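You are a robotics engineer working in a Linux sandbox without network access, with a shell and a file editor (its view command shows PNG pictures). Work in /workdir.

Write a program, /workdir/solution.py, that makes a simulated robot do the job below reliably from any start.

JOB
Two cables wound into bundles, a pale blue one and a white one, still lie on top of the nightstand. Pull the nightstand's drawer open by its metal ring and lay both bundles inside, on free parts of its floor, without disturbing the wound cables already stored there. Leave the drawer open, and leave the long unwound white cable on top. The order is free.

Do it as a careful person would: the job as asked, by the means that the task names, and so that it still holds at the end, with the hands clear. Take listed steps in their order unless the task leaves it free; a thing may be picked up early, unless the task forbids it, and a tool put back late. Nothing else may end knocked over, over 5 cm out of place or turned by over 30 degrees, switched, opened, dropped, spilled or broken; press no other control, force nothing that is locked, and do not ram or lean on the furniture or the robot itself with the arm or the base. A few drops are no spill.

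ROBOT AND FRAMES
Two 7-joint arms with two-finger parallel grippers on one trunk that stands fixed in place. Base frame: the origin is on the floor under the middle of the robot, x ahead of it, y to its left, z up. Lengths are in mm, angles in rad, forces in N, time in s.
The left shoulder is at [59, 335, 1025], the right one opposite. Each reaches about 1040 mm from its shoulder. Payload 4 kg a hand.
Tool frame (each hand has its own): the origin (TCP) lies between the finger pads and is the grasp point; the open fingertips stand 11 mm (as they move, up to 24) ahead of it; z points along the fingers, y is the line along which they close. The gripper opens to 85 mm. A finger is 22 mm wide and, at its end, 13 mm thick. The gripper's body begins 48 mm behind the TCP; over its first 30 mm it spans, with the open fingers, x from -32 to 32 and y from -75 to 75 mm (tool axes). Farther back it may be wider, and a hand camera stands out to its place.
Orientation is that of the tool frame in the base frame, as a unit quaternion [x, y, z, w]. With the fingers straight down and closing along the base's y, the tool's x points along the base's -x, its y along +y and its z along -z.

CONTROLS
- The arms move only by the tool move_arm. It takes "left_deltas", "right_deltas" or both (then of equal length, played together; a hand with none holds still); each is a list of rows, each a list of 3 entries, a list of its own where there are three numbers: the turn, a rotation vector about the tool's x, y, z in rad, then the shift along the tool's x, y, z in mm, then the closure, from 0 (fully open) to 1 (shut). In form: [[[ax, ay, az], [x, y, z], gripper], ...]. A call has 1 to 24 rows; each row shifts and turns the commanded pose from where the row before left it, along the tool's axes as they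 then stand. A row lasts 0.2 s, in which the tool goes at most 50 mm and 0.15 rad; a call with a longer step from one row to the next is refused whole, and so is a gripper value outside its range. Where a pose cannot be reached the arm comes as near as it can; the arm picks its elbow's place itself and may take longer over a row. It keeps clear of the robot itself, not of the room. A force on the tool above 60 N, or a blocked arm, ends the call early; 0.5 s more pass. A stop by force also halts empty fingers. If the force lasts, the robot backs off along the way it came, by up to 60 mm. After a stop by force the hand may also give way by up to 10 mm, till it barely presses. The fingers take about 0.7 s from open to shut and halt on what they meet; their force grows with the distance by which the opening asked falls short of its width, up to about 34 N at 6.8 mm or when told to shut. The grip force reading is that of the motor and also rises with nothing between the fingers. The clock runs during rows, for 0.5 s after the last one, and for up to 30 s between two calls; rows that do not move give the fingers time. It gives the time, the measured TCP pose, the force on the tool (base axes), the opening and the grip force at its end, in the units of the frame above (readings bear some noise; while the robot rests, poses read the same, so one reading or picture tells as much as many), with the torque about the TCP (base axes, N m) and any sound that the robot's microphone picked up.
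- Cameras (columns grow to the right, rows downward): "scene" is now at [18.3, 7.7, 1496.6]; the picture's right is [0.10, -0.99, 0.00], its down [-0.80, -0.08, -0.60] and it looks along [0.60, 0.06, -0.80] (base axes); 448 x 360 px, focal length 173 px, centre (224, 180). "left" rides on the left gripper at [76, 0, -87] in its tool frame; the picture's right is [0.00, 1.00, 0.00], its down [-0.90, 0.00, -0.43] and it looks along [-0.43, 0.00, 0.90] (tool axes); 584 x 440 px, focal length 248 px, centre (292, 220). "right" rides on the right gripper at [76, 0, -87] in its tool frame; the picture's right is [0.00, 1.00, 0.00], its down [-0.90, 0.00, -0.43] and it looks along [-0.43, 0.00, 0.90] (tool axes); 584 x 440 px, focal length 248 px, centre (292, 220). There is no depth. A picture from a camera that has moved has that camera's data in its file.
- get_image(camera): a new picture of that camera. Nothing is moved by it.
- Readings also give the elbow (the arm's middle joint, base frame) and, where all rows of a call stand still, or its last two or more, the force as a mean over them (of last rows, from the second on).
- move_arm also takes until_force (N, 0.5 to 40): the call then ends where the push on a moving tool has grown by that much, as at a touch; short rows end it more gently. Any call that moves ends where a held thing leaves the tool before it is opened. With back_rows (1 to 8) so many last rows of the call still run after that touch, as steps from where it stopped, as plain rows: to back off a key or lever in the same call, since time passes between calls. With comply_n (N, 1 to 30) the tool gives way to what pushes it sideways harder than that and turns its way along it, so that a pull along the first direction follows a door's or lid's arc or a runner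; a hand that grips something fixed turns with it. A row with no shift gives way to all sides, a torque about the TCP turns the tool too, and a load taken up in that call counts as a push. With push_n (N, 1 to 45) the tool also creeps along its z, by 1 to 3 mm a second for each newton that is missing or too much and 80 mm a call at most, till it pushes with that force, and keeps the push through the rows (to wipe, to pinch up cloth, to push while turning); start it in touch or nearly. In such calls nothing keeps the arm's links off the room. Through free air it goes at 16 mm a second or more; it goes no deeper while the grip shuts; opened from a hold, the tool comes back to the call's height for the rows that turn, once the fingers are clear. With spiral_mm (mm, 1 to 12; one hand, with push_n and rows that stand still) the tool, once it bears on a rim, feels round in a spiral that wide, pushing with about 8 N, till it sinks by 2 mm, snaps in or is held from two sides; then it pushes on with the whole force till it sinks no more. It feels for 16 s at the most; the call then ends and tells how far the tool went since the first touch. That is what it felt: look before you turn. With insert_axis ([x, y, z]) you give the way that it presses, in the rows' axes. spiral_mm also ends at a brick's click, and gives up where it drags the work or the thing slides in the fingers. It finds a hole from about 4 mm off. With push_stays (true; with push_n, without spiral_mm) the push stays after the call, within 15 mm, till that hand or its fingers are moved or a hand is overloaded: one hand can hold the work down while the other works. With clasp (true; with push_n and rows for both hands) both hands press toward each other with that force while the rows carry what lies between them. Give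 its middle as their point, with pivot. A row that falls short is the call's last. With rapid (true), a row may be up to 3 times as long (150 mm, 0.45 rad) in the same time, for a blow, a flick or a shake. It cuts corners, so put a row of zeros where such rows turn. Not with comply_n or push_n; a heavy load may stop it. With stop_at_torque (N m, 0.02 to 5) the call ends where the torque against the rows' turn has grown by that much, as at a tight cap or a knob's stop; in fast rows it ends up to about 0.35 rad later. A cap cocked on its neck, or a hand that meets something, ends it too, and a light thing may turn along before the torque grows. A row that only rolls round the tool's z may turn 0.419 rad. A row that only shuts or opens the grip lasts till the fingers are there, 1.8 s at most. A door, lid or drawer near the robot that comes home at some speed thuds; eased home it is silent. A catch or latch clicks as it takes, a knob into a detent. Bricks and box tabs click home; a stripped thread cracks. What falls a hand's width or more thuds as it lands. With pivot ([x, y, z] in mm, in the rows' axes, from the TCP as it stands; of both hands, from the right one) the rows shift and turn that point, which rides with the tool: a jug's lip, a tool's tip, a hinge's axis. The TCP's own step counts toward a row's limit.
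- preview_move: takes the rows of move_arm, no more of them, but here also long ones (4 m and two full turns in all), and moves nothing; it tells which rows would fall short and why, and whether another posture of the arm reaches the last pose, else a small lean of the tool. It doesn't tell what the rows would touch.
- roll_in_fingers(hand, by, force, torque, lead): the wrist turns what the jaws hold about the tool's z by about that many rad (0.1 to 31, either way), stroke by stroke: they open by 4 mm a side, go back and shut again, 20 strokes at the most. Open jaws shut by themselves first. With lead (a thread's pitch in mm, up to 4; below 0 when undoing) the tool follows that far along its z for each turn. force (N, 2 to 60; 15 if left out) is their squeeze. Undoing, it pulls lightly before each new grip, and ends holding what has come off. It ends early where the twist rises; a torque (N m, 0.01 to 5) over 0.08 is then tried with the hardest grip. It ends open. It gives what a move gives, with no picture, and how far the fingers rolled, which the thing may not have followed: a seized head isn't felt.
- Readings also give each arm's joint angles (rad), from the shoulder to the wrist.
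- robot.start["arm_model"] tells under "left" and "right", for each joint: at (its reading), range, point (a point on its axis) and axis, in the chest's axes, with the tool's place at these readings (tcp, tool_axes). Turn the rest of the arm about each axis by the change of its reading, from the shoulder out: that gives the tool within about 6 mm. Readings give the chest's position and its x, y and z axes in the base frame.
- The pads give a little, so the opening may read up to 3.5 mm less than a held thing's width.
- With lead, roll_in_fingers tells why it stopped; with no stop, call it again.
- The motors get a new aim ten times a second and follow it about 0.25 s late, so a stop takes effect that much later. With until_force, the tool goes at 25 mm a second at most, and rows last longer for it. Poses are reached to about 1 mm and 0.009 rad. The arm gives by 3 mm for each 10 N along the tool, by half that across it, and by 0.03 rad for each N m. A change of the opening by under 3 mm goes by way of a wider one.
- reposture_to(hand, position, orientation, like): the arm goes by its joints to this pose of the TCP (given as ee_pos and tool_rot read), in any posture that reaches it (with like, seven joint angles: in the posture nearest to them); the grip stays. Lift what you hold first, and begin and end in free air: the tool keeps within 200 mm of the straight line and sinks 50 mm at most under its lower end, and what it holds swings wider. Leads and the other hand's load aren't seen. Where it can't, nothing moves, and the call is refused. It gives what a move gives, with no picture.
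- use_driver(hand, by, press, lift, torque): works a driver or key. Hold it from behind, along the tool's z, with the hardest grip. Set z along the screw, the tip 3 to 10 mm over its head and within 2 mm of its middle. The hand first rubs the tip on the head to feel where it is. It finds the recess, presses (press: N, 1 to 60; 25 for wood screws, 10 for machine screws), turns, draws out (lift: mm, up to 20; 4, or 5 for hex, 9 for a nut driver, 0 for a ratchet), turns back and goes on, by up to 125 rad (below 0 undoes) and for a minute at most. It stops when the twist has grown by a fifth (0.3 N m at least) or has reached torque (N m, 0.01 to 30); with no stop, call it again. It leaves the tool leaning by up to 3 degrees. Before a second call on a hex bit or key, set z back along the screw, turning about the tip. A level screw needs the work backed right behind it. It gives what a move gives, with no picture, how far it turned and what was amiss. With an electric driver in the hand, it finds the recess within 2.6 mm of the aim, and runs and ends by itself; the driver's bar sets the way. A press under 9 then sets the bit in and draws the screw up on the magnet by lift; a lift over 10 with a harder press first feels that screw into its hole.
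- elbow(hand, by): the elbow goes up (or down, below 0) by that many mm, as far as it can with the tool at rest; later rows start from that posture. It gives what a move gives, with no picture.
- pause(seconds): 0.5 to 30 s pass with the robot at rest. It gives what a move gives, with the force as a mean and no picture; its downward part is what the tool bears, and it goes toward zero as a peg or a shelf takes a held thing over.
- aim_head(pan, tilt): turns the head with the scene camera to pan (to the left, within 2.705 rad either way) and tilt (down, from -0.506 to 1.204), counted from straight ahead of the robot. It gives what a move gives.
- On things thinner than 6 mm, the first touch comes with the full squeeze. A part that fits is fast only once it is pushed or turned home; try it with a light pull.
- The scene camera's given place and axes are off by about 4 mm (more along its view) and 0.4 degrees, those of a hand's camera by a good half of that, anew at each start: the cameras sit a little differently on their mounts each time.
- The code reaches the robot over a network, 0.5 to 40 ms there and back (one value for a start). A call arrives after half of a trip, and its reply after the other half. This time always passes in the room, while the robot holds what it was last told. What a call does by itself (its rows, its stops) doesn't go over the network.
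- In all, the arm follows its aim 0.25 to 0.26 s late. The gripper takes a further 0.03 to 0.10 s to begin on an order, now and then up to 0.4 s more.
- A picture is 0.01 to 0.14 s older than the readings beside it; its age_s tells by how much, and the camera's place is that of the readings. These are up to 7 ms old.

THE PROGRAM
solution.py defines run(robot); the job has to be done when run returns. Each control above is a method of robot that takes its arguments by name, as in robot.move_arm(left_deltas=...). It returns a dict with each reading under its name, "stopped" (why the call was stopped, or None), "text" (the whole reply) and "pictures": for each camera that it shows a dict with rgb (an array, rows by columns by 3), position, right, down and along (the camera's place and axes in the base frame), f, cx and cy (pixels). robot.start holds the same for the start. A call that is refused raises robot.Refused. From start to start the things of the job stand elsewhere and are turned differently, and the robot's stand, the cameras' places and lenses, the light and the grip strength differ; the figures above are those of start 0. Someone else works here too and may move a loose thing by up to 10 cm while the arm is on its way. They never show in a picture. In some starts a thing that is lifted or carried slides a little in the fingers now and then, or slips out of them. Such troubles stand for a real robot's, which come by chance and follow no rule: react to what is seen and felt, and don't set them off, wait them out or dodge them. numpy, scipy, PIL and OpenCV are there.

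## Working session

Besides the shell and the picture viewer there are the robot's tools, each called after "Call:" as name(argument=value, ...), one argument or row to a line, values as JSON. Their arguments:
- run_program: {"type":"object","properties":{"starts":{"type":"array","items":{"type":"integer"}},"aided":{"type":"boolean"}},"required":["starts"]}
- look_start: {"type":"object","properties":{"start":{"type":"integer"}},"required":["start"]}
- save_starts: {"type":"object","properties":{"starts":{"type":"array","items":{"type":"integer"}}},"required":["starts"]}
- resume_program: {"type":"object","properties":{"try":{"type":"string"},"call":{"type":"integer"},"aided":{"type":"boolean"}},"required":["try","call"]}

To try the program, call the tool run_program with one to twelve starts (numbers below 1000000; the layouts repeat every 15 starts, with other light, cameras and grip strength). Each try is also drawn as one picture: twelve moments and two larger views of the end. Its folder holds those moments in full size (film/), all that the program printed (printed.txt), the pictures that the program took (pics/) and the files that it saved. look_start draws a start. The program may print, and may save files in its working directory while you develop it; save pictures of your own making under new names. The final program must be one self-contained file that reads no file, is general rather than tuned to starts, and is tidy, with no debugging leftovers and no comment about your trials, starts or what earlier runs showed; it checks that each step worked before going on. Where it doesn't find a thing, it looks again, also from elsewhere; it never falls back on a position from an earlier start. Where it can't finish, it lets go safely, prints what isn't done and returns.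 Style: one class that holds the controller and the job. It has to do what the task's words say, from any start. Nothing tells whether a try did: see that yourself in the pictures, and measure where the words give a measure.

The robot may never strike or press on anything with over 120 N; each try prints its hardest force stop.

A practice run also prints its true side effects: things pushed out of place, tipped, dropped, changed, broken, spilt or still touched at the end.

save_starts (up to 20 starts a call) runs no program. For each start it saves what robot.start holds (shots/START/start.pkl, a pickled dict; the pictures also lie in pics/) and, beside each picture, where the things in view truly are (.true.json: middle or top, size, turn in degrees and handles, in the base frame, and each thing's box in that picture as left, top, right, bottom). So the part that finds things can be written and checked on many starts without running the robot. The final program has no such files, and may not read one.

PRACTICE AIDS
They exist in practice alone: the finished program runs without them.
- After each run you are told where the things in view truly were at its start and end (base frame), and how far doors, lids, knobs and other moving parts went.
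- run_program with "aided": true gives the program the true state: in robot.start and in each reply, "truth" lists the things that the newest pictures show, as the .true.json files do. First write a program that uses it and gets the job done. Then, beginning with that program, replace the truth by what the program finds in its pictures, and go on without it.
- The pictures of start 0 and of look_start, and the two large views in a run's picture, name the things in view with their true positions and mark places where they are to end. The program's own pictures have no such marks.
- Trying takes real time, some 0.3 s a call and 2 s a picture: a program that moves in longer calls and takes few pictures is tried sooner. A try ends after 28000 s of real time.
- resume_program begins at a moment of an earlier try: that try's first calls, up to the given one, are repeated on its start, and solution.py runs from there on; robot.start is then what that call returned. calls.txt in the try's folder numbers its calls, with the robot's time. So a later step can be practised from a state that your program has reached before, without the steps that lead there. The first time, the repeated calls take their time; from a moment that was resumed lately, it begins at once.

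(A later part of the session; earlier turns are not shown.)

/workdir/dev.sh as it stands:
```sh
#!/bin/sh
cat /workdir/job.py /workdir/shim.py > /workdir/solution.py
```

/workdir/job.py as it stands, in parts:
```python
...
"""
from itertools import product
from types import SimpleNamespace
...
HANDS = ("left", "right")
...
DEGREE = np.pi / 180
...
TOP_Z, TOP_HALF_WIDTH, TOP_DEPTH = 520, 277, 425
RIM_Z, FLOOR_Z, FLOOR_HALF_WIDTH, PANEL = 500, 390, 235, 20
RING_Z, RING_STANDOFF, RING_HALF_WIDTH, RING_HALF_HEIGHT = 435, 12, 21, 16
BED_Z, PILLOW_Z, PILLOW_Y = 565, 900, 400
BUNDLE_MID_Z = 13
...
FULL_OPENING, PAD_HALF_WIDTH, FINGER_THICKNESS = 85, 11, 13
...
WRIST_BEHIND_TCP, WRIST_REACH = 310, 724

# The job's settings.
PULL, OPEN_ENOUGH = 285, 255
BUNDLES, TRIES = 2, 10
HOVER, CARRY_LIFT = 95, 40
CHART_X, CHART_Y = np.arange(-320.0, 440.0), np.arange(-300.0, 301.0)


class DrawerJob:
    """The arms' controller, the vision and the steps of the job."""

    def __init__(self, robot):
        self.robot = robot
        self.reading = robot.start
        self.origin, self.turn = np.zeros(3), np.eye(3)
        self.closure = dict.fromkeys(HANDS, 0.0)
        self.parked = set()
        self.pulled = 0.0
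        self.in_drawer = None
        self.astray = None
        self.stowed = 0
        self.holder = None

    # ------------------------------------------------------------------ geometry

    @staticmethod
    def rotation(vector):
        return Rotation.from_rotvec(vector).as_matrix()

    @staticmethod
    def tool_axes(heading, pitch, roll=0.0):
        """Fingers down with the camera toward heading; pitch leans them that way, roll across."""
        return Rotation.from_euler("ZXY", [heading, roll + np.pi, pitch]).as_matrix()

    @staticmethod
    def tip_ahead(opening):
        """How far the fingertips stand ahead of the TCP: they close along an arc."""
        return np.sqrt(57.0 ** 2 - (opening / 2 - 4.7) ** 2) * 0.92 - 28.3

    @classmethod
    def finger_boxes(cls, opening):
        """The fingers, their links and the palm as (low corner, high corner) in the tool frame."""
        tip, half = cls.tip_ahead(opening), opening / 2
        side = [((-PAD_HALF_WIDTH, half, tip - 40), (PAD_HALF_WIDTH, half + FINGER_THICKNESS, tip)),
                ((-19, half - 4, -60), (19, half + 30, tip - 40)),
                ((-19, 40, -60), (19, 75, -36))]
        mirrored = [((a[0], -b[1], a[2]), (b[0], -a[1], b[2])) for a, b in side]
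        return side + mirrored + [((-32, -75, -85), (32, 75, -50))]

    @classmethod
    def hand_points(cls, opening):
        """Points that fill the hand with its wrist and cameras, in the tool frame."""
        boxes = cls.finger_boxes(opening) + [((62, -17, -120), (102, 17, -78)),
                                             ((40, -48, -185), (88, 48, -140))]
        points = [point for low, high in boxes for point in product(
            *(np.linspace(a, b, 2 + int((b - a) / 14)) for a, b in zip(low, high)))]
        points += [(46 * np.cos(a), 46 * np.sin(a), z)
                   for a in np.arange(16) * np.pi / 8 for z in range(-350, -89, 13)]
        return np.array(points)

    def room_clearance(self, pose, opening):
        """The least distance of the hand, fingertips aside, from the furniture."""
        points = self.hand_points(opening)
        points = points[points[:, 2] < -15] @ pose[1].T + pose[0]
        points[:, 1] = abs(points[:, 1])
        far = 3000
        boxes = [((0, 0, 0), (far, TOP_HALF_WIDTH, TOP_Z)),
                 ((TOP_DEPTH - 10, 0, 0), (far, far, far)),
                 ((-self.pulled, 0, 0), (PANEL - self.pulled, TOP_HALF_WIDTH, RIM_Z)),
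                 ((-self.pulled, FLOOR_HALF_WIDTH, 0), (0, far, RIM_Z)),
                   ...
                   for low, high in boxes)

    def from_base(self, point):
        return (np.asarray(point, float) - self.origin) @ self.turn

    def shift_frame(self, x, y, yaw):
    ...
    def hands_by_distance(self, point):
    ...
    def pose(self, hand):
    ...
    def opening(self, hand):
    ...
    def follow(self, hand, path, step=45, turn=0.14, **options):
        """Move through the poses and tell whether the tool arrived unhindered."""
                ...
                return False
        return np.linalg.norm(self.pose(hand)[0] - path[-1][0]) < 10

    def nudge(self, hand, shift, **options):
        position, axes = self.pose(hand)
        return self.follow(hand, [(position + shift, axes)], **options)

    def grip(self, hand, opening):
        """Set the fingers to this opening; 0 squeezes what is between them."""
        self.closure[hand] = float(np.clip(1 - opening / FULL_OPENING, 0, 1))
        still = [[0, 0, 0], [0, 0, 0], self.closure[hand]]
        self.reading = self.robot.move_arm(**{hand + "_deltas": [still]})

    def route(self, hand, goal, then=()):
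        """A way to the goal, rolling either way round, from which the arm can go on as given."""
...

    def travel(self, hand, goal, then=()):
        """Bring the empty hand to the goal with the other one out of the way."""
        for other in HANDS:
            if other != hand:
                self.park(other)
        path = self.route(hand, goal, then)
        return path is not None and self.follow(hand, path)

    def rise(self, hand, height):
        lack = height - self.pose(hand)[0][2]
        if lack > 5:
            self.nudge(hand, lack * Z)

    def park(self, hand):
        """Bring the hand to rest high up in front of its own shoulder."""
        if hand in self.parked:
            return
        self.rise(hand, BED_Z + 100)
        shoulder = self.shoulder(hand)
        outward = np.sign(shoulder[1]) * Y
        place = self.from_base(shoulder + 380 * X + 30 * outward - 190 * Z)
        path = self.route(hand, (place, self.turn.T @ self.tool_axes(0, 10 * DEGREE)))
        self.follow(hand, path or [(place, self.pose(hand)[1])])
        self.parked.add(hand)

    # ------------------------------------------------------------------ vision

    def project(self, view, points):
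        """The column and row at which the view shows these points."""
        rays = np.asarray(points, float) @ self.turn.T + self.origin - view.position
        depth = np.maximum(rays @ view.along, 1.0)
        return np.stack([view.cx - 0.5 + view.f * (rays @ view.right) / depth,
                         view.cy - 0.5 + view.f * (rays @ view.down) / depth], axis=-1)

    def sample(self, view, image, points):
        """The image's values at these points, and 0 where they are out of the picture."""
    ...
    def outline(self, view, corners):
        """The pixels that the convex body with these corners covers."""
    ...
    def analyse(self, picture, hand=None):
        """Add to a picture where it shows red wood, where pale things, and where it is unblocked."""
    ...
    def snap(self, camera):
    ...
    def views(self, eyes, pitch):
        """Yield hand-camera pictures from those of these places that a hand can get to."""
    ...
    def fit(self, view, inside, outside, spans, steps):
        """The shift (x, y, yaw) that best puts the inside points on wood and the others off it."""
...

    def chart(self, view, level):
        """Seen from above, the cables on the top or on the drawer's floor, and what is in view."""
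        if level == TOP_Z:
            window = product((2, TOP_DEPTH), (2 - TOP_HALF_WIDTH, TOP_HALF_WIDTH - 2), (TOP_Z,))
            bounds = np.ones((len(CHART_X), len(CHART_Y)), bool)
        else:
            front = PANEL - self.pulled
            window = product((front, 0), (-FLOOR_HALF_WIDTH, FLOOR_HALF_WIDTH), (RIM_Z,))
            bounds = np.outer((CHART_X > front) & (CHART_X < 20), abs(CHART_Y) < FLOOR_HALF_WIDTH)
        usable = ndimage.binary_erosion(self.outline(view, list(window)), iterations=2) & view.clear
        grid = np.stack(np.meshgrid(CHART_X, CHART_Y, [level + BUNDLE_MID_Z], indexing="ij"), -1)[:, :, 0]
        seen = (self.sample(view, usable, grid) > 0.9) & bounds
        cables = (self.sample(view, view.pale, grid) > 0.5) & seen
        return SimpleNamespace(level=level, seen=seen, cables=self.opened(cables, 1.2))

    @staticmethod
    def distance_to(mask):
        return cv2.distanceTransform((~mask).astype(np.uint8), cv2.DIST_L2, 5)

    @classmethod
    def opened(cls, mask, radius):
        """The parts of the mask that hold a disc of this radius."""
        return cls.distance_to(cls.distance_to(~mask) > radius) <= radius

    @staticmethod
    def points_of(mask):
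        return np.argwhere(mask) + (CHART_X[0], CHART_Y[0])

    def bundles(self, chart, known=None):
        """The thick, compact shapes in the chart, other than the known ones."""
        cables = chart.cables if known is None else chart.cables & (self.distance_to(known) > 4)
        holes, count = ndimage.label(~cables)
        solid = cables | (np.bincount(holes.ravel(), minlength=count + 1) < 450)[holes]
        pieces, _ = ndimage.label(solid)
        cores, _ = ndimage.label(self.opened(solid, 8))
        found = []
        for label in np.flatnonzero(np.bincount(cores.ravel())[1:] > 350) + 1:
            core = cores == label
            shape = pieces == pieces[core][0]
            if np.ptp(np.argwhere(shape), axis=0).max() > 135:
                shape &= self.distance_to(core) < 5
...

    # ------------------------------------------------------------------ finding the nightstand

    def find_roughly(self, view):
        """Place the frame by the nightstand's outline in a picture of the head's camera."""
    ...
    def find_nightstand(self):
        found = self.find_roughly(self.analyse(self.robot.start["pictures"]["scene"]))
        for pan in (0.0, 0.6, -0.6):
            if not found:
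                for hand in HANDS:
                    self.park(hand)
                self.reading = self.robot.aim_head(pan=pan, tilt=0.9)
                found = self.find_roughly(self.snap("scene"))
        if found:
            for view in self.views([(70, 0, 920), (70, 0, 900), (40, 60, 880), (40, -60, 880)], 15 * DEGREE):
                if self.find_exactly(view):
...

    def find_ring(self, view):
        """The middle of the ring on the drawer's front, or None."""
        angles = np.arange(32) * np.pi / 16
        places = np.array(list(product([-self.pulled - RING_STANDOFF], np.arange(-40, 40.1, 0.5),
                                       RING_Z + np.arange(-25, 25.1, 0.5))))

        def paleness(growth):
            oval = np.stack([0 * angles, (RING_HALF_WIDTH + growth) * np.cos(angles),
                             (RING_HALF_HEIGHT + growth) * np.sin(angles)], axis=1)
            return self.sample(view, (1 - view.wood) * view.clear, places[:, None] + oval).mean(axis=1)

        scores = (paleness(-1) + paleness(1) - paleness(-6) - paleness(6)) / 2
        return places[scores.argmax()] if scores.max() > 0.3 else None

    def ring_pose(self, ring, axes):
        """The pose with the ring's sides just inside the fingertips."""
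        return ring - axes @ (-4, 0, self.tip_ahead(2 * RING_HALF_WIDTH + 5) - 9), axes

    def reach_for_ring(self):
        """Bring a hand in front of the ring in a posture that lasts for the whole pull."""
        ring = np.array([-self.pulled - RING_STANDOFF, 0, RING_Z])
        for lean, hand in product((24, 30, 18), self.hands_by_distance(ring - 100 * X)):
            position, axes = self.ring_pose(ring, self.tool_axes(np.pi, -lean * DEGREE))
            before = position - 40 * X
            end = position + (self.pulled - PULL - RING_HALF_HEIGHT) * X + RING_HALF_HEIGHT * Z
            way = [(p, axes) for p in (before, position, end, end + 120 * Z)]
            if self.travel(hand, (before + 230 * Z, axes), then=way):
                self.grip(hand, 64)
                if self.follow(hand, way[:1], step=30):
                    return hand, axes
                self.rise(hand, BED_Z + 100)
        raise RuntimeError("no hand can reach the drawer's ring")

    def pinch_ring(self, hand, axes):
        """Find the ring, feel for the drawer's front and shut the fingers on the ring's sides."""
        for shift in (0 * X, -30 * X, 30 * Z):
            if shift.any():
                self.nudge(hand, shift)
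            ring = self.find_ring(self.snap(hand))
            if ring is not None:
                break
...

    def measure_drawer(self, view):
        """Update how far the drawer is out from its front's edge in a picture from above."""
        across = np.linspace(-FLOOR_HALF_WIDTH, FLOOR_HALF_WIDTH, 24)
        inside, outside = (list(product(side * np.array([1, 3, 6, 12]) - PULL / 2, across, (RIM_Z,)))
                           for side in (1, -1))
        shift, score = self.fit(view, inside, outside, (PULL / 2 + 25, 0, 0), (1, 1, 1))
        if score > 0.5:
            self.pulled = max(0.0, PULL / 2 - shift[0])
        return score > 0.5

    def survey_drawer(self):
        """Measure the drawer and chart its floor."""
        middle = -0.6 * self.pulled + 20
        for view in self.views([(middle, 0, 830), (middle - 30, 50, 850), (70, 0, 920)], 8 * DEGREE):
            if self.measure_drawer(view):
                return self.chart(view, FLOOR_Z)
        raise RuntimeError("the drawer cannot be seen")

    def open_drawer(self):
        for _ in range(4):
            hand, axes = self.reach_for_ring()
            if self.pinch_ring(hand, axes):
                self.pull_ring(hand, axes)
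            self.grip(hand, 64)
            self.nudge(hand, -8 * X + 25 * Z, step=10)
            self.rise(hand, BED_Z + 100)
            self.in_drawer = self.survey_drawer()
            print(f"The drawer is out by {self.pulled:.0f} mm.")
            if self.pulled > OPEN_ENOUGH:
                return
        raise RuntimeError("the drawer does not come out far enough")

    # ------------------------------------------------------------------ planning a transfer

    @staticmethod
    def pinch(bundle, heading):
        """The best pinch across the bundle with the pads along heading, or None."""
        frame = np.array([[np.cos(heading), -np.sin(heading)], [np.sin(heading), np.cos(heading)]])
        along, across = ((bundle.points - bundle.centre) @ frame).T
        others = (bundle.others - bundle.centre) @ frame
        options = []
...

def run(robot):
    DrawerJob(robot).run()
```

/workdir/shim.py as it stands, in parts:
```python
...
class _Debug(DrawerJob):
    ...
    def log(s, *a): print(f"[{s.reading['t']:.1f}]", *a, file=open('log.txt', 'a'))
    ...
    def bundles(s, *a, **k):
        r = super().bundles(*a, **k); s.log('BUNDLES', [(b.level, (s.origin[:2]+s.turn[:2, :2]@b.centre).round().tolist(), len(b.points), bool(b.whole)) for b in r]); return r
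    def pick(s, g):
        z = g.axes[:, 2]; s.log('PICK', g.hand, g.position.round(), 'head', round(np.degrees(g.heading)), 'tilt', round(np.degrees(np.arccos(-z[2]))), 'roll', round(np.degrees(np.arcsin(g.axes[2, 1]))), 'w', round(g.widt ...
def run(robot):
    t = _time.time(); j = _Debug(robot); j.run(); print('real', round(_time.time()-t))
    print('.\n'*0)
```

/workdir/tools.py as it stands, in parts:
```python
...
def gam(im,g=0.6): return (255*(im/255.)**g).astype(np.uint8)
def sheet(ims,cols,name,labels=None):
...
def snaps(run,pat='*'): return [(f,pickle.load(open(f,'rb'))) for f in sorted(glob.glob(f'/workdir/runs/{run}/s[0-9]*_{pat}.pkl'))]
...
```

View /workdir/v/a.png

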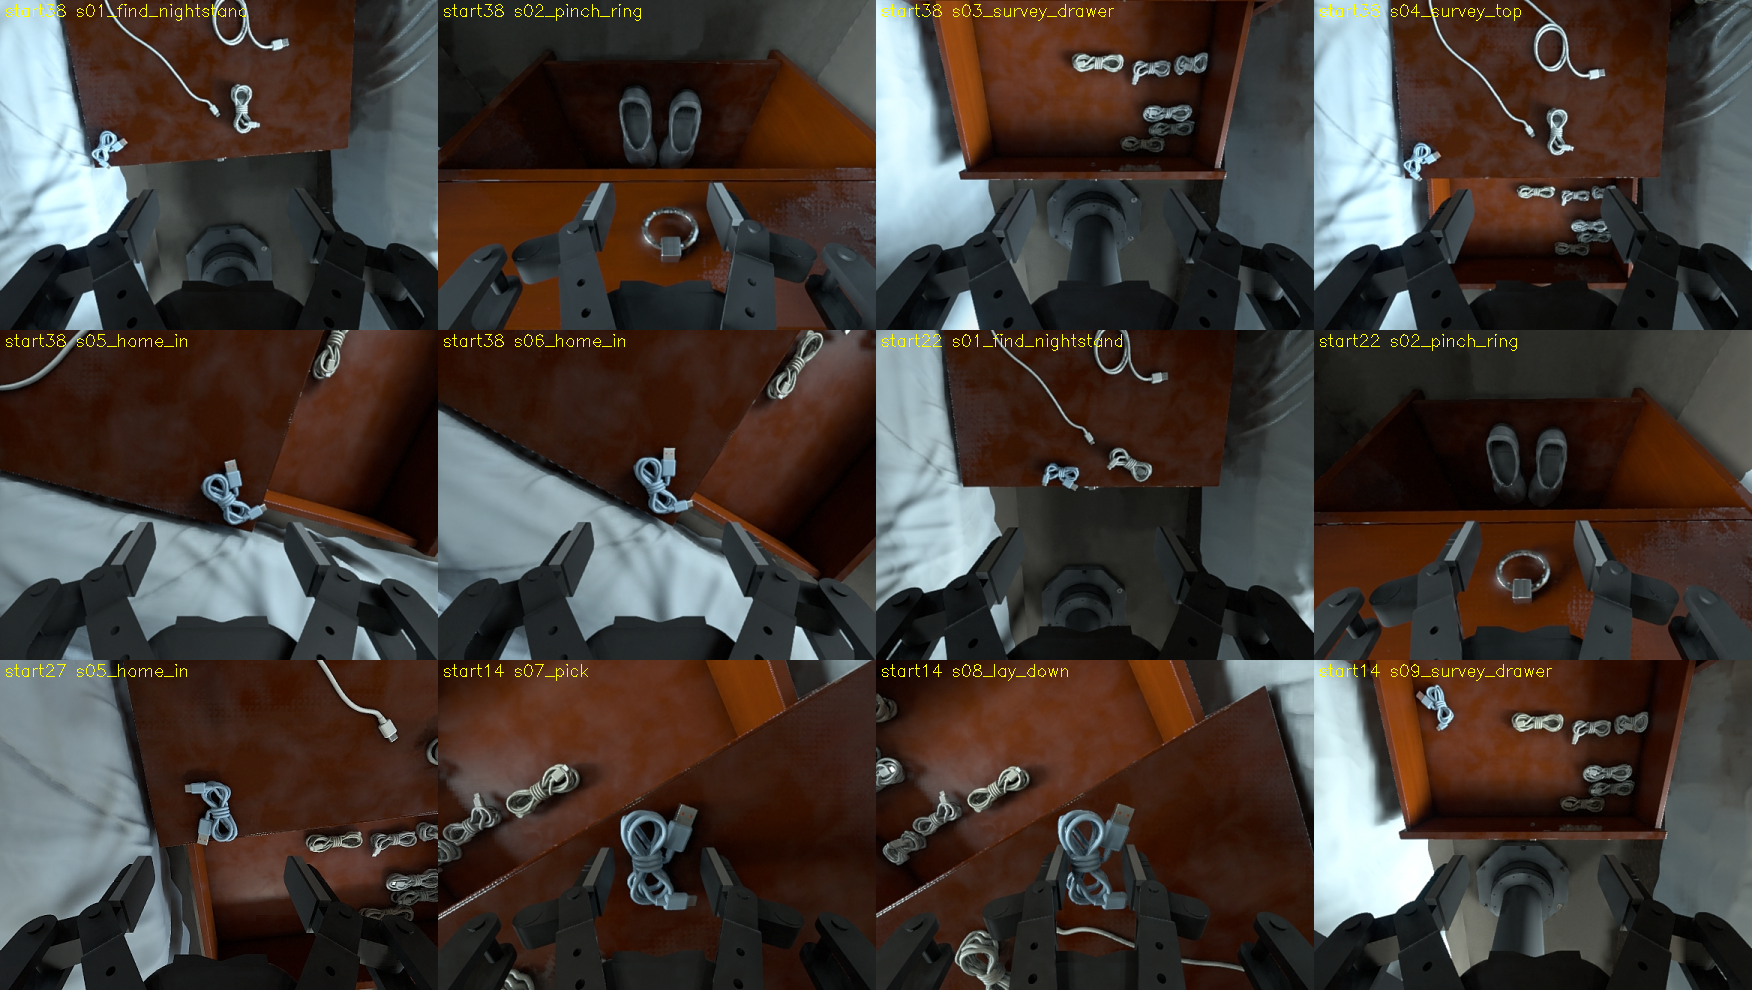

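```bash
cd /workdir; cp job.py job_v1.py; cat > edit1.py <<'EOF'
import re
s=open('job.py').read()
def between(a,b,new):
    global s
    i=s.index(a); j=s.index(b,i) if b else len(s)
    s=s[:i]+new+s[j:]
between('# The job\'s settings.','class DrawerJob','''# The job's settings.
PULL, OPEN_ENOUGH, RING_GAP = 285, 255, 64
BUNDLES, TRIES = 2, 12
HOVER, CARRY_LIFT, SAFE_Z = 95, 40, 750
REST_POSTURE = [0.0, 0.45, 0.0, 2.2, 0.0, 0.4, 0.0]
CHART_X, CHART_Y = np.arange(-320.0, 480.0), np.arange(-360.0, 361.0)


''')
between('        self.in_drawer = None','    # ------------------------------------------------------------------ geometry','''        self.drawer_chart = None
        self.settled = None
        self.stowed = 0
        self.notes = []

''')
between('    def room_clearance','    def from_base','''    def keeps_clear(self, grasp, bundle):
        """Whether the hand in this grasp stays off the furniture and the other bundles."""
        shape = self.hand_points(grasp.gap)
        points = shape @ grasp.axes.T + grasp.position
        low_parts = points[points[:, 2] < bundle.level + 30, :2]
        if len(bundle.lumps) and cKDTree(bundle.lumps).query(low_parts)[0].min() < 4:
            return False
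        far = 3000
        boxes = [((0, 0, RIM_Z), (far, TOP_HALF_WIDTH, TOP_Z)),
                 ((TOP_DEPTH - 10, 0, 0), (far, far, far)),
                 ((-self.pulled, 0, 0), (PANEL - self.pulled, TOP_HALF_WIDTH, RIM_Z)),
                 ((-self.pulled, FLOOR_HALF_WIDTH, 0), (far, far, RIM_Z)),
                 ((-far, TOP_HALF_WIDTH + 30, 0), (far, far, BED_Z)),
                 ((-50, PILLOW_Y, 0), (far, far, PILLOW_Z)),
                 ((-far, 0, 0), (far, far, FLOOR_Z))]
        points = points[(shape[:, 2] < -15) | (abs(points[:, 2] - bundle.level - 30) < 18)]
        points[:, 1] = abs(points[:, 1])
        return all(np.linalg.norm(points - np.clip(points, low, high), axis=1).min() > 7
                   for low, high in boxes)

''')
s=s.replace('''    @classmethod
    def hand_points''','''    @classmethod
    @lru_cache
    def hand_points''').replace('from itertools import product','from functools import lru_cache\nfrom itertools import product')
between('    def nudge','    def grip','''    def nudge(self, hand, shift, **options):
        position, axes = self.pose(hand)
        return self.follow(hand, [(position + shift, axes)], **options)

    def feel(self, hand, goal, force):
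        """Go slowly toward the goal and tell whether the tool touched something on the way."""
        self.follow(hand, [goal], step=3.5, until_force=force)
        return "force" in (self.reading["stopped"] or "")

''')
between('    def travel','    # ------------------------------------------------------------------ vision','''    def travel(self, hand, goal, then=()):
        """Bring the empty hand to the goal with the other one out of the way."""
        for other in HANDS:
            if other != hand:
                self.park(other)
        path = self.route(hand, goal, then)
        if path is None and hand not in self.parked:
            self.park(hand)
            path = self.route(hand, goal, then)
        return path is not None and self.follow(hand, path)

    def rise(self, hand, height):
        lack = height - self.pose(hand)[0][2]
        if lack > 5:
            self.nudge(hand, lack * Z)

    def park(self, hand):
        """Bring the empty hand to rest high in front of its shoulder, its joints in mid-range."""
        if hand in self.parked:
            return
        self.rise(hand, SAFE_Z)
        shoulder = self.shoulder(hand)
        place = shoulder + 380 * X + 20 * np.sign(shoulder[1]) * Y - 190 * Z
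        axes = self.tool_axes(0, 10 * DEGREE)
        try:
            self.reading = self.robot.reposture_to(
                hand=hand, position=place.tolist(), like=REST_POSTURE,
                orientation=Rotation.from_matrix(axes).as_quat().tolist())
        except self.robot.Refused:
            place = self.from_base(place)
            self.follow(hand, self.route(hand, (place, self.turn.T @ axes))
                        or [(place, self.pose(hand)[1])])
        self.parked.add(hand)

''')
between('    def chart','    # ------------------------------------------------------------------ finding the nightstand','''    def chart(self, view, level):
        """Seen from above, the cables on the top or on the drawer's floor, and what is in view."""
        x, y = np.meshgrid(CHART_X, CHART_Y, indexing="ij")
        grid = np.dstack([x, y, np.full(x.shape, level + BUNDLE_MID_Z)])
        usable = view.clear
        if level == TOP_Z:
            bounds = (x > -12) & (x < TOP_DEPTH + 15) & (abs(y) < TOP_HALF_WIDTH + 5)
        else:
            front = PANEL - self.pulled
            bounds = (x > front) & (x < 70) & (abs(y) < FLOOR_HALF_WIDTH)
            mouth = product((front + 4, -4), (-FLOOR_HALF_WIDTH, FLOOR_HALF_WIDTH), (RIM_Z, TOP_Z))
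            mouth = np.array(list(mouth))
            usable = usable & self.outline(view, mouth[::2]) & self.outline(view, mouth[1::2] * (1, 2, 1))
        seen = self.sample(view, usable, grid) > 0.9
        pale = self.sample(view, view.pale, grid) > 0.5
        backdrop = self.opened(~self.opened(~pale & seen, 2), 40) if level == TOP_Z else ~seen
        cables = pale & seen & bounds & (self.distance_to(backdrop) > 1.5)
        return SimpleNamespace(level=level, seen=seen, bounds=bounds, cables=self.opened(cables, 1.2))

    @staticmethod
    def distance_to(mask):
        return cv2.distanceTransform((~mask).astype(np.uint8), cv2.DIST_L2, 5)

    @classmethod
    def opened(cls, mask, radius):
        """The parts of the mask that hold a disc of this radius."""
        return cls.distance_to(cls.distance_to(~mask) > radius) <= radius

    @staticmethod
    def points_of(mask):
        return np.argwhere(mask) + (CHART_X[0], CHART_Y[0])

    @staticmethod
    def cells(points):
        """The index into a chart for these (x, y) points."""
        index = np.round(points - np.array([CHART_X[0], CHART_Y[0]])).astype(int)
        return tuple(np.moveaxis(np.clip(index, 0, (len(CHART_X) - 1, len(CHART_Y) - 1)), -1, 0))

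    def bundles(self, chart):
        """The thick, compact shapes in the chart, other than those settled in the drawer."""
        holes, _ = ndimage.label(~chart.cables)
        solid = chart.cables | (np.bincount(holes.ravel()) < 450)[holes]
        thick = self.opened(solid, 8)
        if chart.level == FLOOR_Z:
            solid = self.opened(solid & (self.distance_to(self.settled) > 5), 3.5)
        pieces, _ = ndimage.label(solid)
        cores, _ = ndimage.label(self.opened(solid, 8))
        thickness = self.distance_to(~solid)
        found = []
        for label in np.flatnonzero(np.bincount(cores.ravel())[1:] > 700) + 1:
            core = cores == label
            shape = pieces == pieces[core][0]
            if np.ptp(np.argwhere(shape), axis=0).max() > 125:
                shape &= self.distance_to(core) < 5
            points, apart = self.points_of(shape), self.distance_to(shape)
            if thickness[core].max() > 11.5 and not any((shape & b.shape).any() for b in found):
                found.append(SimpleNamespace(
                    shape=shape, points=points, centre=points.mean(axis=0), level=chart.level,
                    others=self.points_of(chart.cables & (apart > 3) & (apart < 70))[::3],
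                    lumps=self.points_of(thick & (apart > 3))[::3],
                    alone=not thick[(apart > 3) & (apart < 7)].any(),
                    whole=chart.seen[apart < 3].all()))
        return found

''')
between('    def find_ring','    def measure_drawer','''    def find_ring(self, view):
        """The middle of the ring that hangs on the drawer's front, or None."""
        angles = np.arange(32) * np.pi / 16
        spread = np.arange(-30, 30.1, 0.5)
        places = np.array(list(product(spread - self.pulled - RING_STANDOFF, spread, [RING_Z])))

        def greyness(growth):
            oval = np.stack([0 * angles, (RING_HALF_WIDTH + growth) * np.cos(angles),
                             (RING_HALF_HEIGHT + growth) * np.sin(angles)], axis=1)
            return self.sample(view, (1 - view.wood) * view.clear, places[:, None] + oval).mean(axis=1)

        scores = (greyness(-1) + greyness(1) - greyness(-7) - greyness(7)) / 2
        return places[scores.argmax()] if scores.max() > 0.25 else None

    def ring_pose(self, ring, axes):
        """The pose with the ring's sides just inside the fingertips."""
        return ring - axes @ (3, 0, self.tip_ahead(2 * RING_HALF_WIDTH + 5) - 7), axes

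    def pull_path(self, pose, swing):
        """Poses in which the tool swings up with the ring about its hinge and draws the drawer out."""
        hinge = np.array([-self.pulled - RING_STANDOFF, 0, RING_Z + RING_HALF_HEIGHT])
        way = PULL - self.pulled
        path = []
        for out in np.linspace(0, way, 2 + int(way / 75)):
            turn = self.rotation(swing * min(1, 0.4 + (self.pulled + out) / 110) * Y)
            path.append((hinge - out * X + turn @ (pose[0] - hinge), turn @ pose[1]))
        return path

    def reach_for_ring(self):
        """Bring a hand before the ring in a posture that lasts for the whole pull."""
        ring = np.array([-self.pulled - RING_STANDOFF, 0, RING_Z])
        for (first, last), hand in product(((55, 22), (48, 16), (35, 16), (24, 14)),
                                           self.hands_by_distance(ring - 100 * X)):
            if first < 45 and self.pulled < 60:
                break
            position, axes = self.ring_pose(ring, self.tool_axes(0, first * DEGREE))
            before = position - 80 * X
            swing = (first - last) * DEGREE
            way = [(before, axes), (position, axes)] + self.pull_path((position, axes), swing)
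            if self.travel(hand, (before + 220 * Z, axes), then=way):
                self.grip(hand, RING_GAP)
                if self.follow(hand, way[:1], step=30):
                    return hand, axes, swing
                self.rise(hand, SAFE_Z)
        raise RuntimeError("no hand can reach the drawer's ring")

    def pinch_ring(self, hand, axes):
        """Find the ring, feel for the drawer's front and shut the fingers on the ring's sides."""
        for shift in (0 * X, -25 * X, 40 * Y):
            if shift.any():
                self.nudge(hand, shift)
            ring = self.find_ring(self.snap(hand))
            if ring is not None:
                break
        else:
            return False
        position, _ = self.ring_pose(ring, axes)
        self.follow(hand, [(position - 18 * X, axes)], step=15)
        if not self.feel(hand, (position + 20 * X, axes), 3):
            return False
        front = (self.pose(hand)[0] + axes @ (PAD_HALF_WIDTH, 0, self.tip_ahead(RING_GAP)))[0]
        if self.pulled:
            self.pulled = max(0.0, -front)
            self.shift_frame(0, ring[1], 0)
        else:
            self.shift_frame(front, ring[1], 0)
        self.follow(hand, [self.ring_pose(np.array([-self.pulled - RING_STANDOFF, 0, RING_Z]), axes)])
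        self.grip(hand, 0)
        return self.holds_ring(hand)

    def holds_ring(self, hand):
        return abs(self.opening(hand) - 2 * RING_HALF_WIDTH - 4) < 7

    def pull_ring(self, hand, swing):
        """Draw the drawer out slowly, giving way to the side where the runners ask for it."""
        path = self.pull_path(self.pose(hand), swing)
        for position, axes in path:
            side_force = (np.array(self.reading[hand + "_wrist_force"]) @ self.turn)[1]
            position[1] = self.pose(hand)[0][1] + 0.12 * side_force
            self.follow(hand, [(position, axes)], step=5, turn=0.04, until_force=25)
            if self.reading["stopped"] or not self.holds_ring(hand):
                break
        self.pulled = max(self.pulled, PULL + path[-1][0][0] - self.pose(hand)[0][0])

''')
between('    def measure_drawer','    # ------------------------------------------------------------------ planning a transfer','''    def measure_drawer(self, view):
        """How far the drawer is out by its front's edge in a picture from above, or None."""
        across = np.linspace(-FLOOR_HALF_WIDTH, FLOOR_HALF_WIDTH, 24)
        inside, outside = (list(product(side * np.array([1, 3, 6, 12]) - PULL / 2, across, (RIM_Z,)))
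                           for side in (1, -1))
        shift, score = self.fit(view, inside, outside, (PULL / 2 + 25, 0, 0), (1, 1, 1))
        return PULL / 2 - shift[0] if score > 0.5 else None

    def survey_drawer(self):
        """Check how far the drawer is out and chart its floor."""
        middle = 20 - 0.6 * self.pulled
        for view in self.views([(middle, 0, 830), (middle + 30, 50, 850), (70, 0, 920)], 8 * DEGREE):
            out = self.measure_drawer(view)
            if out is None:
                continue
            if abs(out - self.pulled) > 12:
                if self.settled is not None:
                    self.settled = np.roll(self.settled, round(self.pulled - out), axis=0)
                self.pulled = max(0.0, out)
            else:
                view.position = view.position + (out - self.pulled) * self.turn[:, 0]
            self.drawer_chart = self.chart(view, FLOOR_Z)
            return
        raise RuntimeError("the drawer cannot be seen")

    def open_drawer(self):
        for _ in range(4):
            hand, axes, swing = self.reach_for_ring()
            if self.pinch_ring(hand, axes):
                self.pull_ring(hand, swing)
            self.grip(hand, RING_GAP)
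            self.nudge(hand, -8 * X + 25 * Z, step=10)
            self.park(hand)
            self.survey_drawer()
            if self.pulled > OPEN_ENOUGH:
                print(f"The drawer is open by {self.pulled:.0f} mm.")
                return
        raise RuntimeError("the drawer does not come out far enough")

''')
between('    @staticmethod\n    def pinch(','def run(robot)','''    @staticmethod
    def pinch(bundle, heading, pitch):
        """The best pinch across the bundle with the pads along heading, or None."""
        frame = np.array([[np.cos(heading), -np.sin(heading)], [np.sin(heading), np.cos(heading)]])
        along, across = ((bundle.points[::2] - bundle.centre) @ frame).T
        others = (bundle.others - bundle.centre) @ frame
        # A leaning pad covers more of the bundle's length, and mostly behind the tool's axis.
        ahead = PAD_HALF_WIDTH * np.cos(pitch) + 6 * np.sin(pitch)
        behind = PAD_HALF_WIDTH / np.cos(pitch) + 8 * np.tan(pitch)
        reach = (ahead + behind) / 2
        options = []
        for offset in range(-12, 13, 2):
            band = abs(along - offset) <= reach
            if not band.any():
                continue
            low, high = across[band].min(), across[band].max()
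            middle, width = (low + high) / 2, high - low
            first, second = along[band & (across < low + 2.5)], along[band & (across > high - 2.5)]
            skew = max(0, first.min() - second.max(), second.min() - first.max())
            needed = 2 * abs(across[abs(along - offset) <= reach + 5] - middle).max()
            gap = min(round(needed) + 14, FULL_OPENING)
            outside = abs(others - (offset, middle)) - (reach + 3, gap / 2 + FINGER_THICKNESS)
            room = outside.max(axis=1).min(initial=20)
            if needed < FULL_OPENING - 8:
                options.append(SimpleNamespace(
                    cost=width / 8 + abs(offset) / 8 + skew / 5 + np.clip(6 - room, 0, 20) / 3,
                    centre=bundle.centre + frame @ (offset + behind - reach, middle),
                    width=width, gap=gap, tip_height=2.5 if room > 0 else 6.0))
        return min(options, key=lambda option: option.cost, default=None)

    def seat(self, pinch, axes, level):
        """The TCP's place with the fingertips just off the surface, and the pads' bite there."""
        tilt_x, tilt_y, steepness = abs(axes[2])
        lowest = max(self.tip_ahead(w) * steepness + PAD_HALF_WIDTH * tilt_x + (w / 2 + 7) * tilt_y
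                     for w in (pinch.gap, pinch.width))
        back = (lowest + pinch.tip_height - BUNDLE_MID_Z) / steepness
        position = np.append(pinch.centre, level + BUNDLE_MID_Z) - back * axes[:, 2]
        return position, self.tip_ahead(pinch.width) - back + 6 * tilt_x

    def grasps(self, bundle, current):
        """The grasps within reach, best first; those like the current one are preferred."""
        shoulders = {hand: self.from_base(self.shoulder(hand)) for hand in HANDS}
        found = []
        for heading, pitch in product(np.arange(36) * 10 * DEGREE, np.arange(0, 61, 6) * DEGREE):
            pinch = self.pinch(bundle, heading, pitch)
            for roll in np.arange(-16, 17, 4) * DEGREE if pinch else ():
                axes = self.tool_axes(heading, pitch, roll)
                position, bite = self.seat(pinch, axes, bundle.level)
                for hand, shoulder in shoulders.items():
                    stretch = np.linalg.norm(position - WRIST_BEHIND_TCP * axes[:, 2] - shoulder)
                    if stretch > WRIST_REACH or bite < 3:
                        continue
                    bearing = np.arctan2(*(position - shoulder)[1::-1])
                    cost = (pinch.cost + 2.5 * abs(pitch - 12 * DEGREE) + 5 * abs(roll)
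                            + max(0, 9 - bite) / 3 + max(0, stretch - WRIST_REACH + 20) / 25
                            + 0.3 * (1 - np.cos(heading - bearing)))
                    if current:
                        cost += 2 * (hand != current.hand) + 1.5 * np.linalg.norm(axes - current.axes)
                    found.append(SimpleNamespace(hand=hand, position=position, axes=axes, cost=cost,
                                                 gap=pinch.gap, heading=heading))
        return sorted(found, key=lambda grasp: grasp.cost)

    def spots(self, bundle, grasp):
        """Poses that lay the bundle, level as it was, on free floor: the best one for each turn."""
        chart = self.drawer_chart
        cables = chart.cables
        if bundle.level == FLOOR_Z:
            cables = cables & (self.distance_to(bundle.shape) > 8)
        room = self.distance_to(cables | ~(chart.seen & chart.bounds))
        from_cables = self.distance_to(cables)
        lanes = np.minimum.accumulate(from_cables[::-1])[::-1]
        height = grasp.position[2] - bundle.level + FLOOR_Z
        hand = self.hand_points(grasp.gap) @ grasp.axes.T + height * Z
        footprint = np.vstack([bundle.points[::25] - grasp.position[:2],
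                               hand[hand[:, 2] < FLOOR_Z + 35, :2]])
        places = np.array(list(product(np.arange(PANEL - self.pulled, 0, 6),
                                       np.arange(-FLOOR_HALF_WIDTH, FLOOR_HALF_WIDTH, 6), [height])))
        found = []
        for yaw in np.arange(-9, 10) * 15 * DEGREE:
            turn = self.rotation(yaw * Z)
            axes, parts = turn @ grasp.axes, hand @ turn.T
            sunk = parts[parts[:, 2] < RIM_Z + 12]
            walls = np.min([places[:, 0] + sunk[:, 0].min() + self.pulled - PANEL,
                            -places[:, 0] - parts[parts[:, 2] < TOP_Z + 12, 0].max(),
                            FLOOR_HALF_WIDTH - places[:, 1] - sunk[:, 1].max(),
                            FLOOR_HALF_WIDTH + places[:, 1] + sunk[:, 1].min()], axis=0)
            usable = (walls > 10) & (self.stretch(grasp.hand, places, axes) < WRIST_REACH - 5)
            covered = places[usable, None, :2] + footprint @ turn[:2, :2].T
            cells = self.cells(covered)
            margin = np.minimum(room[cells].min(axis=1), -covered[..., 0].max(axis=1))
            score = (np.minimum(margin, 35) + np.minimum(walls[usable], 25) - 6 * abs(yaw)
                     + 0.3 * np.minimum(lanes[self.cells(places[usable, :2])], 50)
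                     + 0.1 * from_cables[cells].min(axis=1)
                     - 0.15 * places[usable, 0] * (self.stowed < BUNDLES - 1))
            if (margin > 12).any():
                best = np.where(margin > 12, score, -np.inf).argmax()
                found.append((score[best], places[usable][best], yaw))
        return [spot[1:] for spot in sorted(found, key=lambda spot: -spot[0])]

    def carry_paths(self, grasp, place, yaw):
        """Ways from the grasp up, across and down to the place; first one that passes over no cable."""
        height = max(grasp.position[2], place[2]) + CARRY_LIFT
        start, end = np.append(grasp.position[:2], height), np.append(place[:2], height)
        axes = self.rotation(yaw * Z) @ grasp.axes
        ways = [[(2 * start + end) / 3, (start + 2 * end) / 3, end]]
        if grasp.position[2] > TOP_Z:
            from_cables = self.distance_to(self.drawer_chart.cables)
            for lane in end[1] + np.array([0, 25, -25, 50, -50, 75, -75, 100, -100]):
                edge, turning = np.array([30, lane, height]), np.array([end[0], lane, height])
                crossed = np.vstack([np.linspace(edge, turning, 20), np.linspace(turning, end, 10)])
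                if abs(lane) < FLOOR_HALF_WIDTH - 60 and from_cables[self.cells(crossed[:, :2])].min() > 35:
                    ways.insert(0, [edge, turning, end])
                    break
        else:
            start[2] = end[2] = TOP_Z + CARRY_LIFT + place[2] - FLOOR_Z
            ways = [[(2 * start + end) / 3, (start + 2 * end) / 3, end]]
        for way in ways:
            turns = [self.rotation(yaw * part * Z) @ grasp.axes for part in (0, 0.6, 1)]
            yield [(start, grasp.axes), *zip(way, turns), (place, axes)]

    def plans(self, bundle, current):
        """Yield grasps that keep clear of everything, each with a way into the drawer."""
        tried = []
        for grasp in self.grasps(bundle, current):
            if any(grasp.hand == other.hand and np.linalg.norm(grasp.axes - other.axes) < 0.2
                   for other in tried) or not self.keeps_clear(grasp, bundle):
                continue
            tried.append(grasp)
            for place, yaw in self.spots(bundle, grasp)[:2]:
                for carry in self.carry_paths(grasp, place, yaw):
                    yield grasp, carry
            if len(tried) > 20:
                return

    # ------------------------------------------------------------------ moving a bundle

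    def survey_top(self):
        """The bundles on the top; if none shows while some are missing, look from elsewhere."""
        for view in self.views([(70, 0, 920), (130, 110, 880), (130, -110, 880)], 20 * DEGREE):
            found = self.bundles(self.chart(view, TOP_Z))
            if found or self.stowed >= BUNDLES:
                return found
        return []

    def hover(self, grasp, carry, level):
        """Bring the open hand to where it sees the bundle and has only to go straight in."""
        hand, axes = grasp.hand, grasp.axes
        self.closure[hand] = 0.0
        rest = [(grasp.position, axes)] + carry
        if level == TOP_Z:
            return self.travel(hand, (grasp.position - HOVER * axes[:, 2], axes), rest)
        near = (grasp.position - 30 * axes[:, 2], axes)
        return self.travel(hand, (near[0] + (TOP_Z - FLOOR_Z + 25) * Z, axes), [near] + rest)

    def home_in(self, bundle):
        """Hover and look until the bundle lies where the plan has it; give bundle and plan."""
        current = None
        for looks in range(6):
            for grasp, carry in self.plans(bundle, current):
                if self.hover(grasp, carry, bundle.level):
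                    break
            else:
                return None
            if current and (bundle.whole or looks > 2) and grasp.hand == current.hand \\
                    and np.linalg.norm(grasp.position - current.position) < 12 \\
                    and np.linalg.norm(grasp.axes - current.axes) < 0.35:
                return bundle, grasp, carry
            current = grasp
            seen = self.bundles(self.chart(self.snap(grasp.hand), bundle.level))
            distances = [np.linalg.norm(other.centre - bundle.centre) for other in seen]
            if min(distances, default=np.inf) < 125:
                bundle = seen[np.argmin(distances)]
            elif bundle.level == FLOOR_Z:
                return bundle, grasp, carry
            else:
                return None
        return None

    def still_there(self, hand, bundle):
        """Whether a new picture shows the bundle where it was charted."""
        view = self.snap(hand)
        points = np.column_stack([bundle.points, np.full(len(bundle.points), bundle.level + BUNDLE_MID_Z)])
        visible = self.sample(view, view.clear, points) > 0.9
        return visible.mean() < 0.15 or self.sample(view, view.pale, points[visible]).mean() > 0.65

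    def holds_bundle(self, hand):
        return self.closure[hand] == 1 and self.opening(hand) > 8

    def pick(self, bundle, grasp):
        """Go in round the bundle, check that it is there and shut the fingers on it."""
        hand, axes = grasp.hand, grasp.axes
        self.grip(hand, grasp.gap)
        near = (grasp.position - 35 * axes[:, 2], axes)
        if bundle.level == FLOOR_Z:
            self.feel(hand, near, 6)
        else:
            self.follow(hand, [near], step=20)
        if not self.reading["stopped"]:
            self.feel(hand, (grasp.position, axes), 4)
        if np.linalg.norm(self.pose(hand)[0] - grasp.position) < 5 and self.still_there(hand, bundle):
            self.grip(hand, 0)
        return self.holds_bundle(hand)

    def set_down(self, hand, pose):
        """Lower the held bundle to the pose, or till it bears on what is under it."""
        goal = (pose[0] - 1.5 * Z, pose[1])
        if self.feel(hand, goal, 3) and self.holds_bundle(hand) and self.pose(hand)[0][2] > goal[0][2] + 6:
            self.feel(hand, goal, 8)

    def carry(self, grasp, path):
        """Carry the bundle along the path and set it down; where the way fails, put it back."""
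        hand = grasp.hand
        place, axes = path[-1]
        legs = (path[:1], path[1:-1], [(place + 35 * Z, axes)])
        if all(self.follow(hand, leg, step=20, turn=0.1) and self.holds_bundle(hand) for leg in legs):
            self.set_down(hand, path[-1])
            return self.holds_bundle(hand)
        if self.holds_bundle(hand):
            self.rise(hand, path[0][0][2])
            self.follow(hand, path[:1], step=20, turn=0.1)
            self.set_down(hand, (grasp.position, grasp.axes))
        return False

    def let_go(self, hand, gap):
        self.grip(hand, gap)
        self.nudge(hand, -30 * self.pose(hand)[1][:, 2], step=10)
        self.rise(hand, BED_Z + 60)

    def transfer(self, bundle):
        """Move the bundle to free floor. Give what then lies in the drawer but not as it should."""
        plan = self.home_in(bundle)
        if plan is None:
            return bundle if bundle.level == FLOOR_Z else None
        bundle, grasp, path = plan
        picked = self.pick(bundle, grasp)
        laid = picked and self.carry(grasp, path)
        left_at = self.pose(grasp.hand)[0][:2]
        self.let_go(grasp.hand, grasp.gap)
        if not picked and bundle.level == TOP_Z:
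            return None
        self.survey_drawer()
        fresh = min(self.bundles(self.drawer_chart), default=None,
                    key=lambda other: np.linalg.norm(other.centre - left_at))
        if fresh and laid and fresh.alone:
            self.settle()
            print("A bundle is laid in the drawer.")
            return None
        return fresh

    def settle(self):
        self.settled = self.drawer_chart.cables
        self.stowed += 1

    def stow_bundles(self):
        self.settled = self.drawer_chart.cables
        for attempt in range(TRIES):
            left_over = sorted(self.survey_top(), key=lambda bundle: -bundle.centre[1])
            if not left_over or self.stowed >= BUNDLES:
                break
            astray = self.transfer(left_over[(attempt - self.stowed) // 2 % len(left_over)])
            for _ in range(3):
                astray = astray and self.transfer(astray)
            if astray:
                self.settle()
                self.notes.append("a bundle came to lie in the drawer where it could not be laid anew")
        if self.stowed < BUNDLES or left_over:
            raise RuntimeError(f"{self.stowed} of {BUNDLES} bundles are in the drawer")

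    # ------------------------------------------------------------------ the job

    def clear_hands(self):
        """Set down what a hand still holds and bring both to rest."""
        for hand in HANDS:
            if self.closure[hand] == 1:
                position, axes = self.pose(hand)
                if self.holds_bundle(hand) and position[0] > -self.pulled:
                    self.set_down(hand, (np.append(position[:2], FLOOR_Z), axes))
                self.let_go(hand, self.opening(hand) + 20)
            self.park(hand)

    def run(self):
        try:
            self.find_nightstand()
            self.open_drawer()
            self.stow_bundles()
        except (RuntimeError, self.robot.Refused) as trouble:
            self.notes.append(str(trouble))
        self.clear_hands()
        print("Not done: " + "; ".join(self.notes) + "." if self.notes
              else "Done: both bundles lie in the open drawer.")


''')
s=s.replace('''        found = self.find_roughly(self.analyse(self.robot.start["pictures"]["scene"]))
        for pan in (0.0, 0.6, -0.6):
            if not found:
                for hand in HANDS:
                    self.park(hand)
''','''        for hand in HANDS:
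            self.park(hand)
        found = self.find_roughly(self.analyse(self.robot.start["pictures"]["scene"]))
        for pan in (0.0, 0.6, -0.6):
            if not found:
''')
s=s.replace('''        return np.linalg.norm(self.pose(hand)[0] - path[-1][0]) < 10''','''        return np.linalg.norm(self.pose(hand)[0] - path[-1][0]) < 12''')
open('job.py','w').write(s)
t=open('shim.py').read()
t=t.replace("def pick(s, g):","def pick(s, b, g):").replace("'w', round(g.width), ","").replace("super().pick(g)","super().pick(b, g)")
t=t.replace("    def find_ring(","""    def park(s, hand):
        was = hand in s.parked; super().park(hand)
        if not was: s.log('PARK', hand, np.round(s.reading[hand+'_joint angles'], 1).tolist(), s.reading['stopped'] or '')
    def pull_ring(s, *a):
        s.log('FRAME', s.origin.round(1)); super().pull_ring(*a); s.log('PULLED', round(s.pulled, 1))
    def still_there(s, *a):
        r = super().still_there(*a); s.log('THERE', r); return r
    def find_ring(""").replace("bool(b.whole))","bool(b.whole), bool(b.alone))").replace("    print('.\\n'*0)\n","")
open('shim.py','w').write(t)
EOF
python3 edit1.py; ./dev.sh; cat >> tools.py <<'E'
from types import SimpleNamespace as NS
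def revive(d,startno=0):
    import job
    j=job.DrawerJob(NS(start=start(startno))); j.reading=d['reading']; j.origin=d['origin']; j.turn=d['turn']; j.pulled=d['pulled']
    return j,j.analyse(d['pic'],d['cam'] if d['cam']!='scene' else None)
def overlay(j,v,level,known=None):
    import job
    c=j.chart(v,level); j.settled=np.zeros_like(c.cables) if known is None else known; B=j.bundles(c)
    x,y=np.meshgrid(job.CHART_X,job.CHART_Y,indexing='ij'); g=np.dstack([x,y,np.full(x.shape,level+13.)])
    im=gam(np.dstack([j.sample(v,v.rgb[...,k],g) for k in range(3)]),.7)
    im[~c.seen]//=3
    def cont(m,col): cv2.drawContours(im,cv2.findContours(m.astype(np.uint8),cv2.RETR_LIST,cv2.CHAIN_APPROX_NONE)[0],-1,col,1)
    im=np.ascontiguousarray(im); cont(c.cables,(255,255,0))
    for b in B: cont(b.shape,(0,255,0) if b.whole else (255,0,255))
    im=im[::-1,::-1]
    return (im[140:520,50:-50] if level==520 else im[420:800,50:-50]),B
E
python3 -c "
from tools import *
S=snaps('009_start38')[3:6]+snaps('009_start27','home_in')[:1]+snaps('008_start4','home_in')[:2]+snaps('009_start11','survey_top')[:1]+snaps('009_start11','home_in')[1:2]+snaps('009_start14','home_in')[:1]
ims=[overlay(*revive(d),520)[0] for f,d in S]
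S2=snaps('009_start14','survey_drawer')[1:2]+snaps('009_start0','survey_drawer')[2:3]+snaps('009_start11','survey_drawer')[2:3]
ims+=[overlay(*revive(d),390)[0] for f,d in S2]
sheet(ims,3,'v/a.png',[f.split('/')[-2][4:]+' '+f.split('/')[-1][:-4] for f,d in S+S2])"
```

```text
(no output)
```

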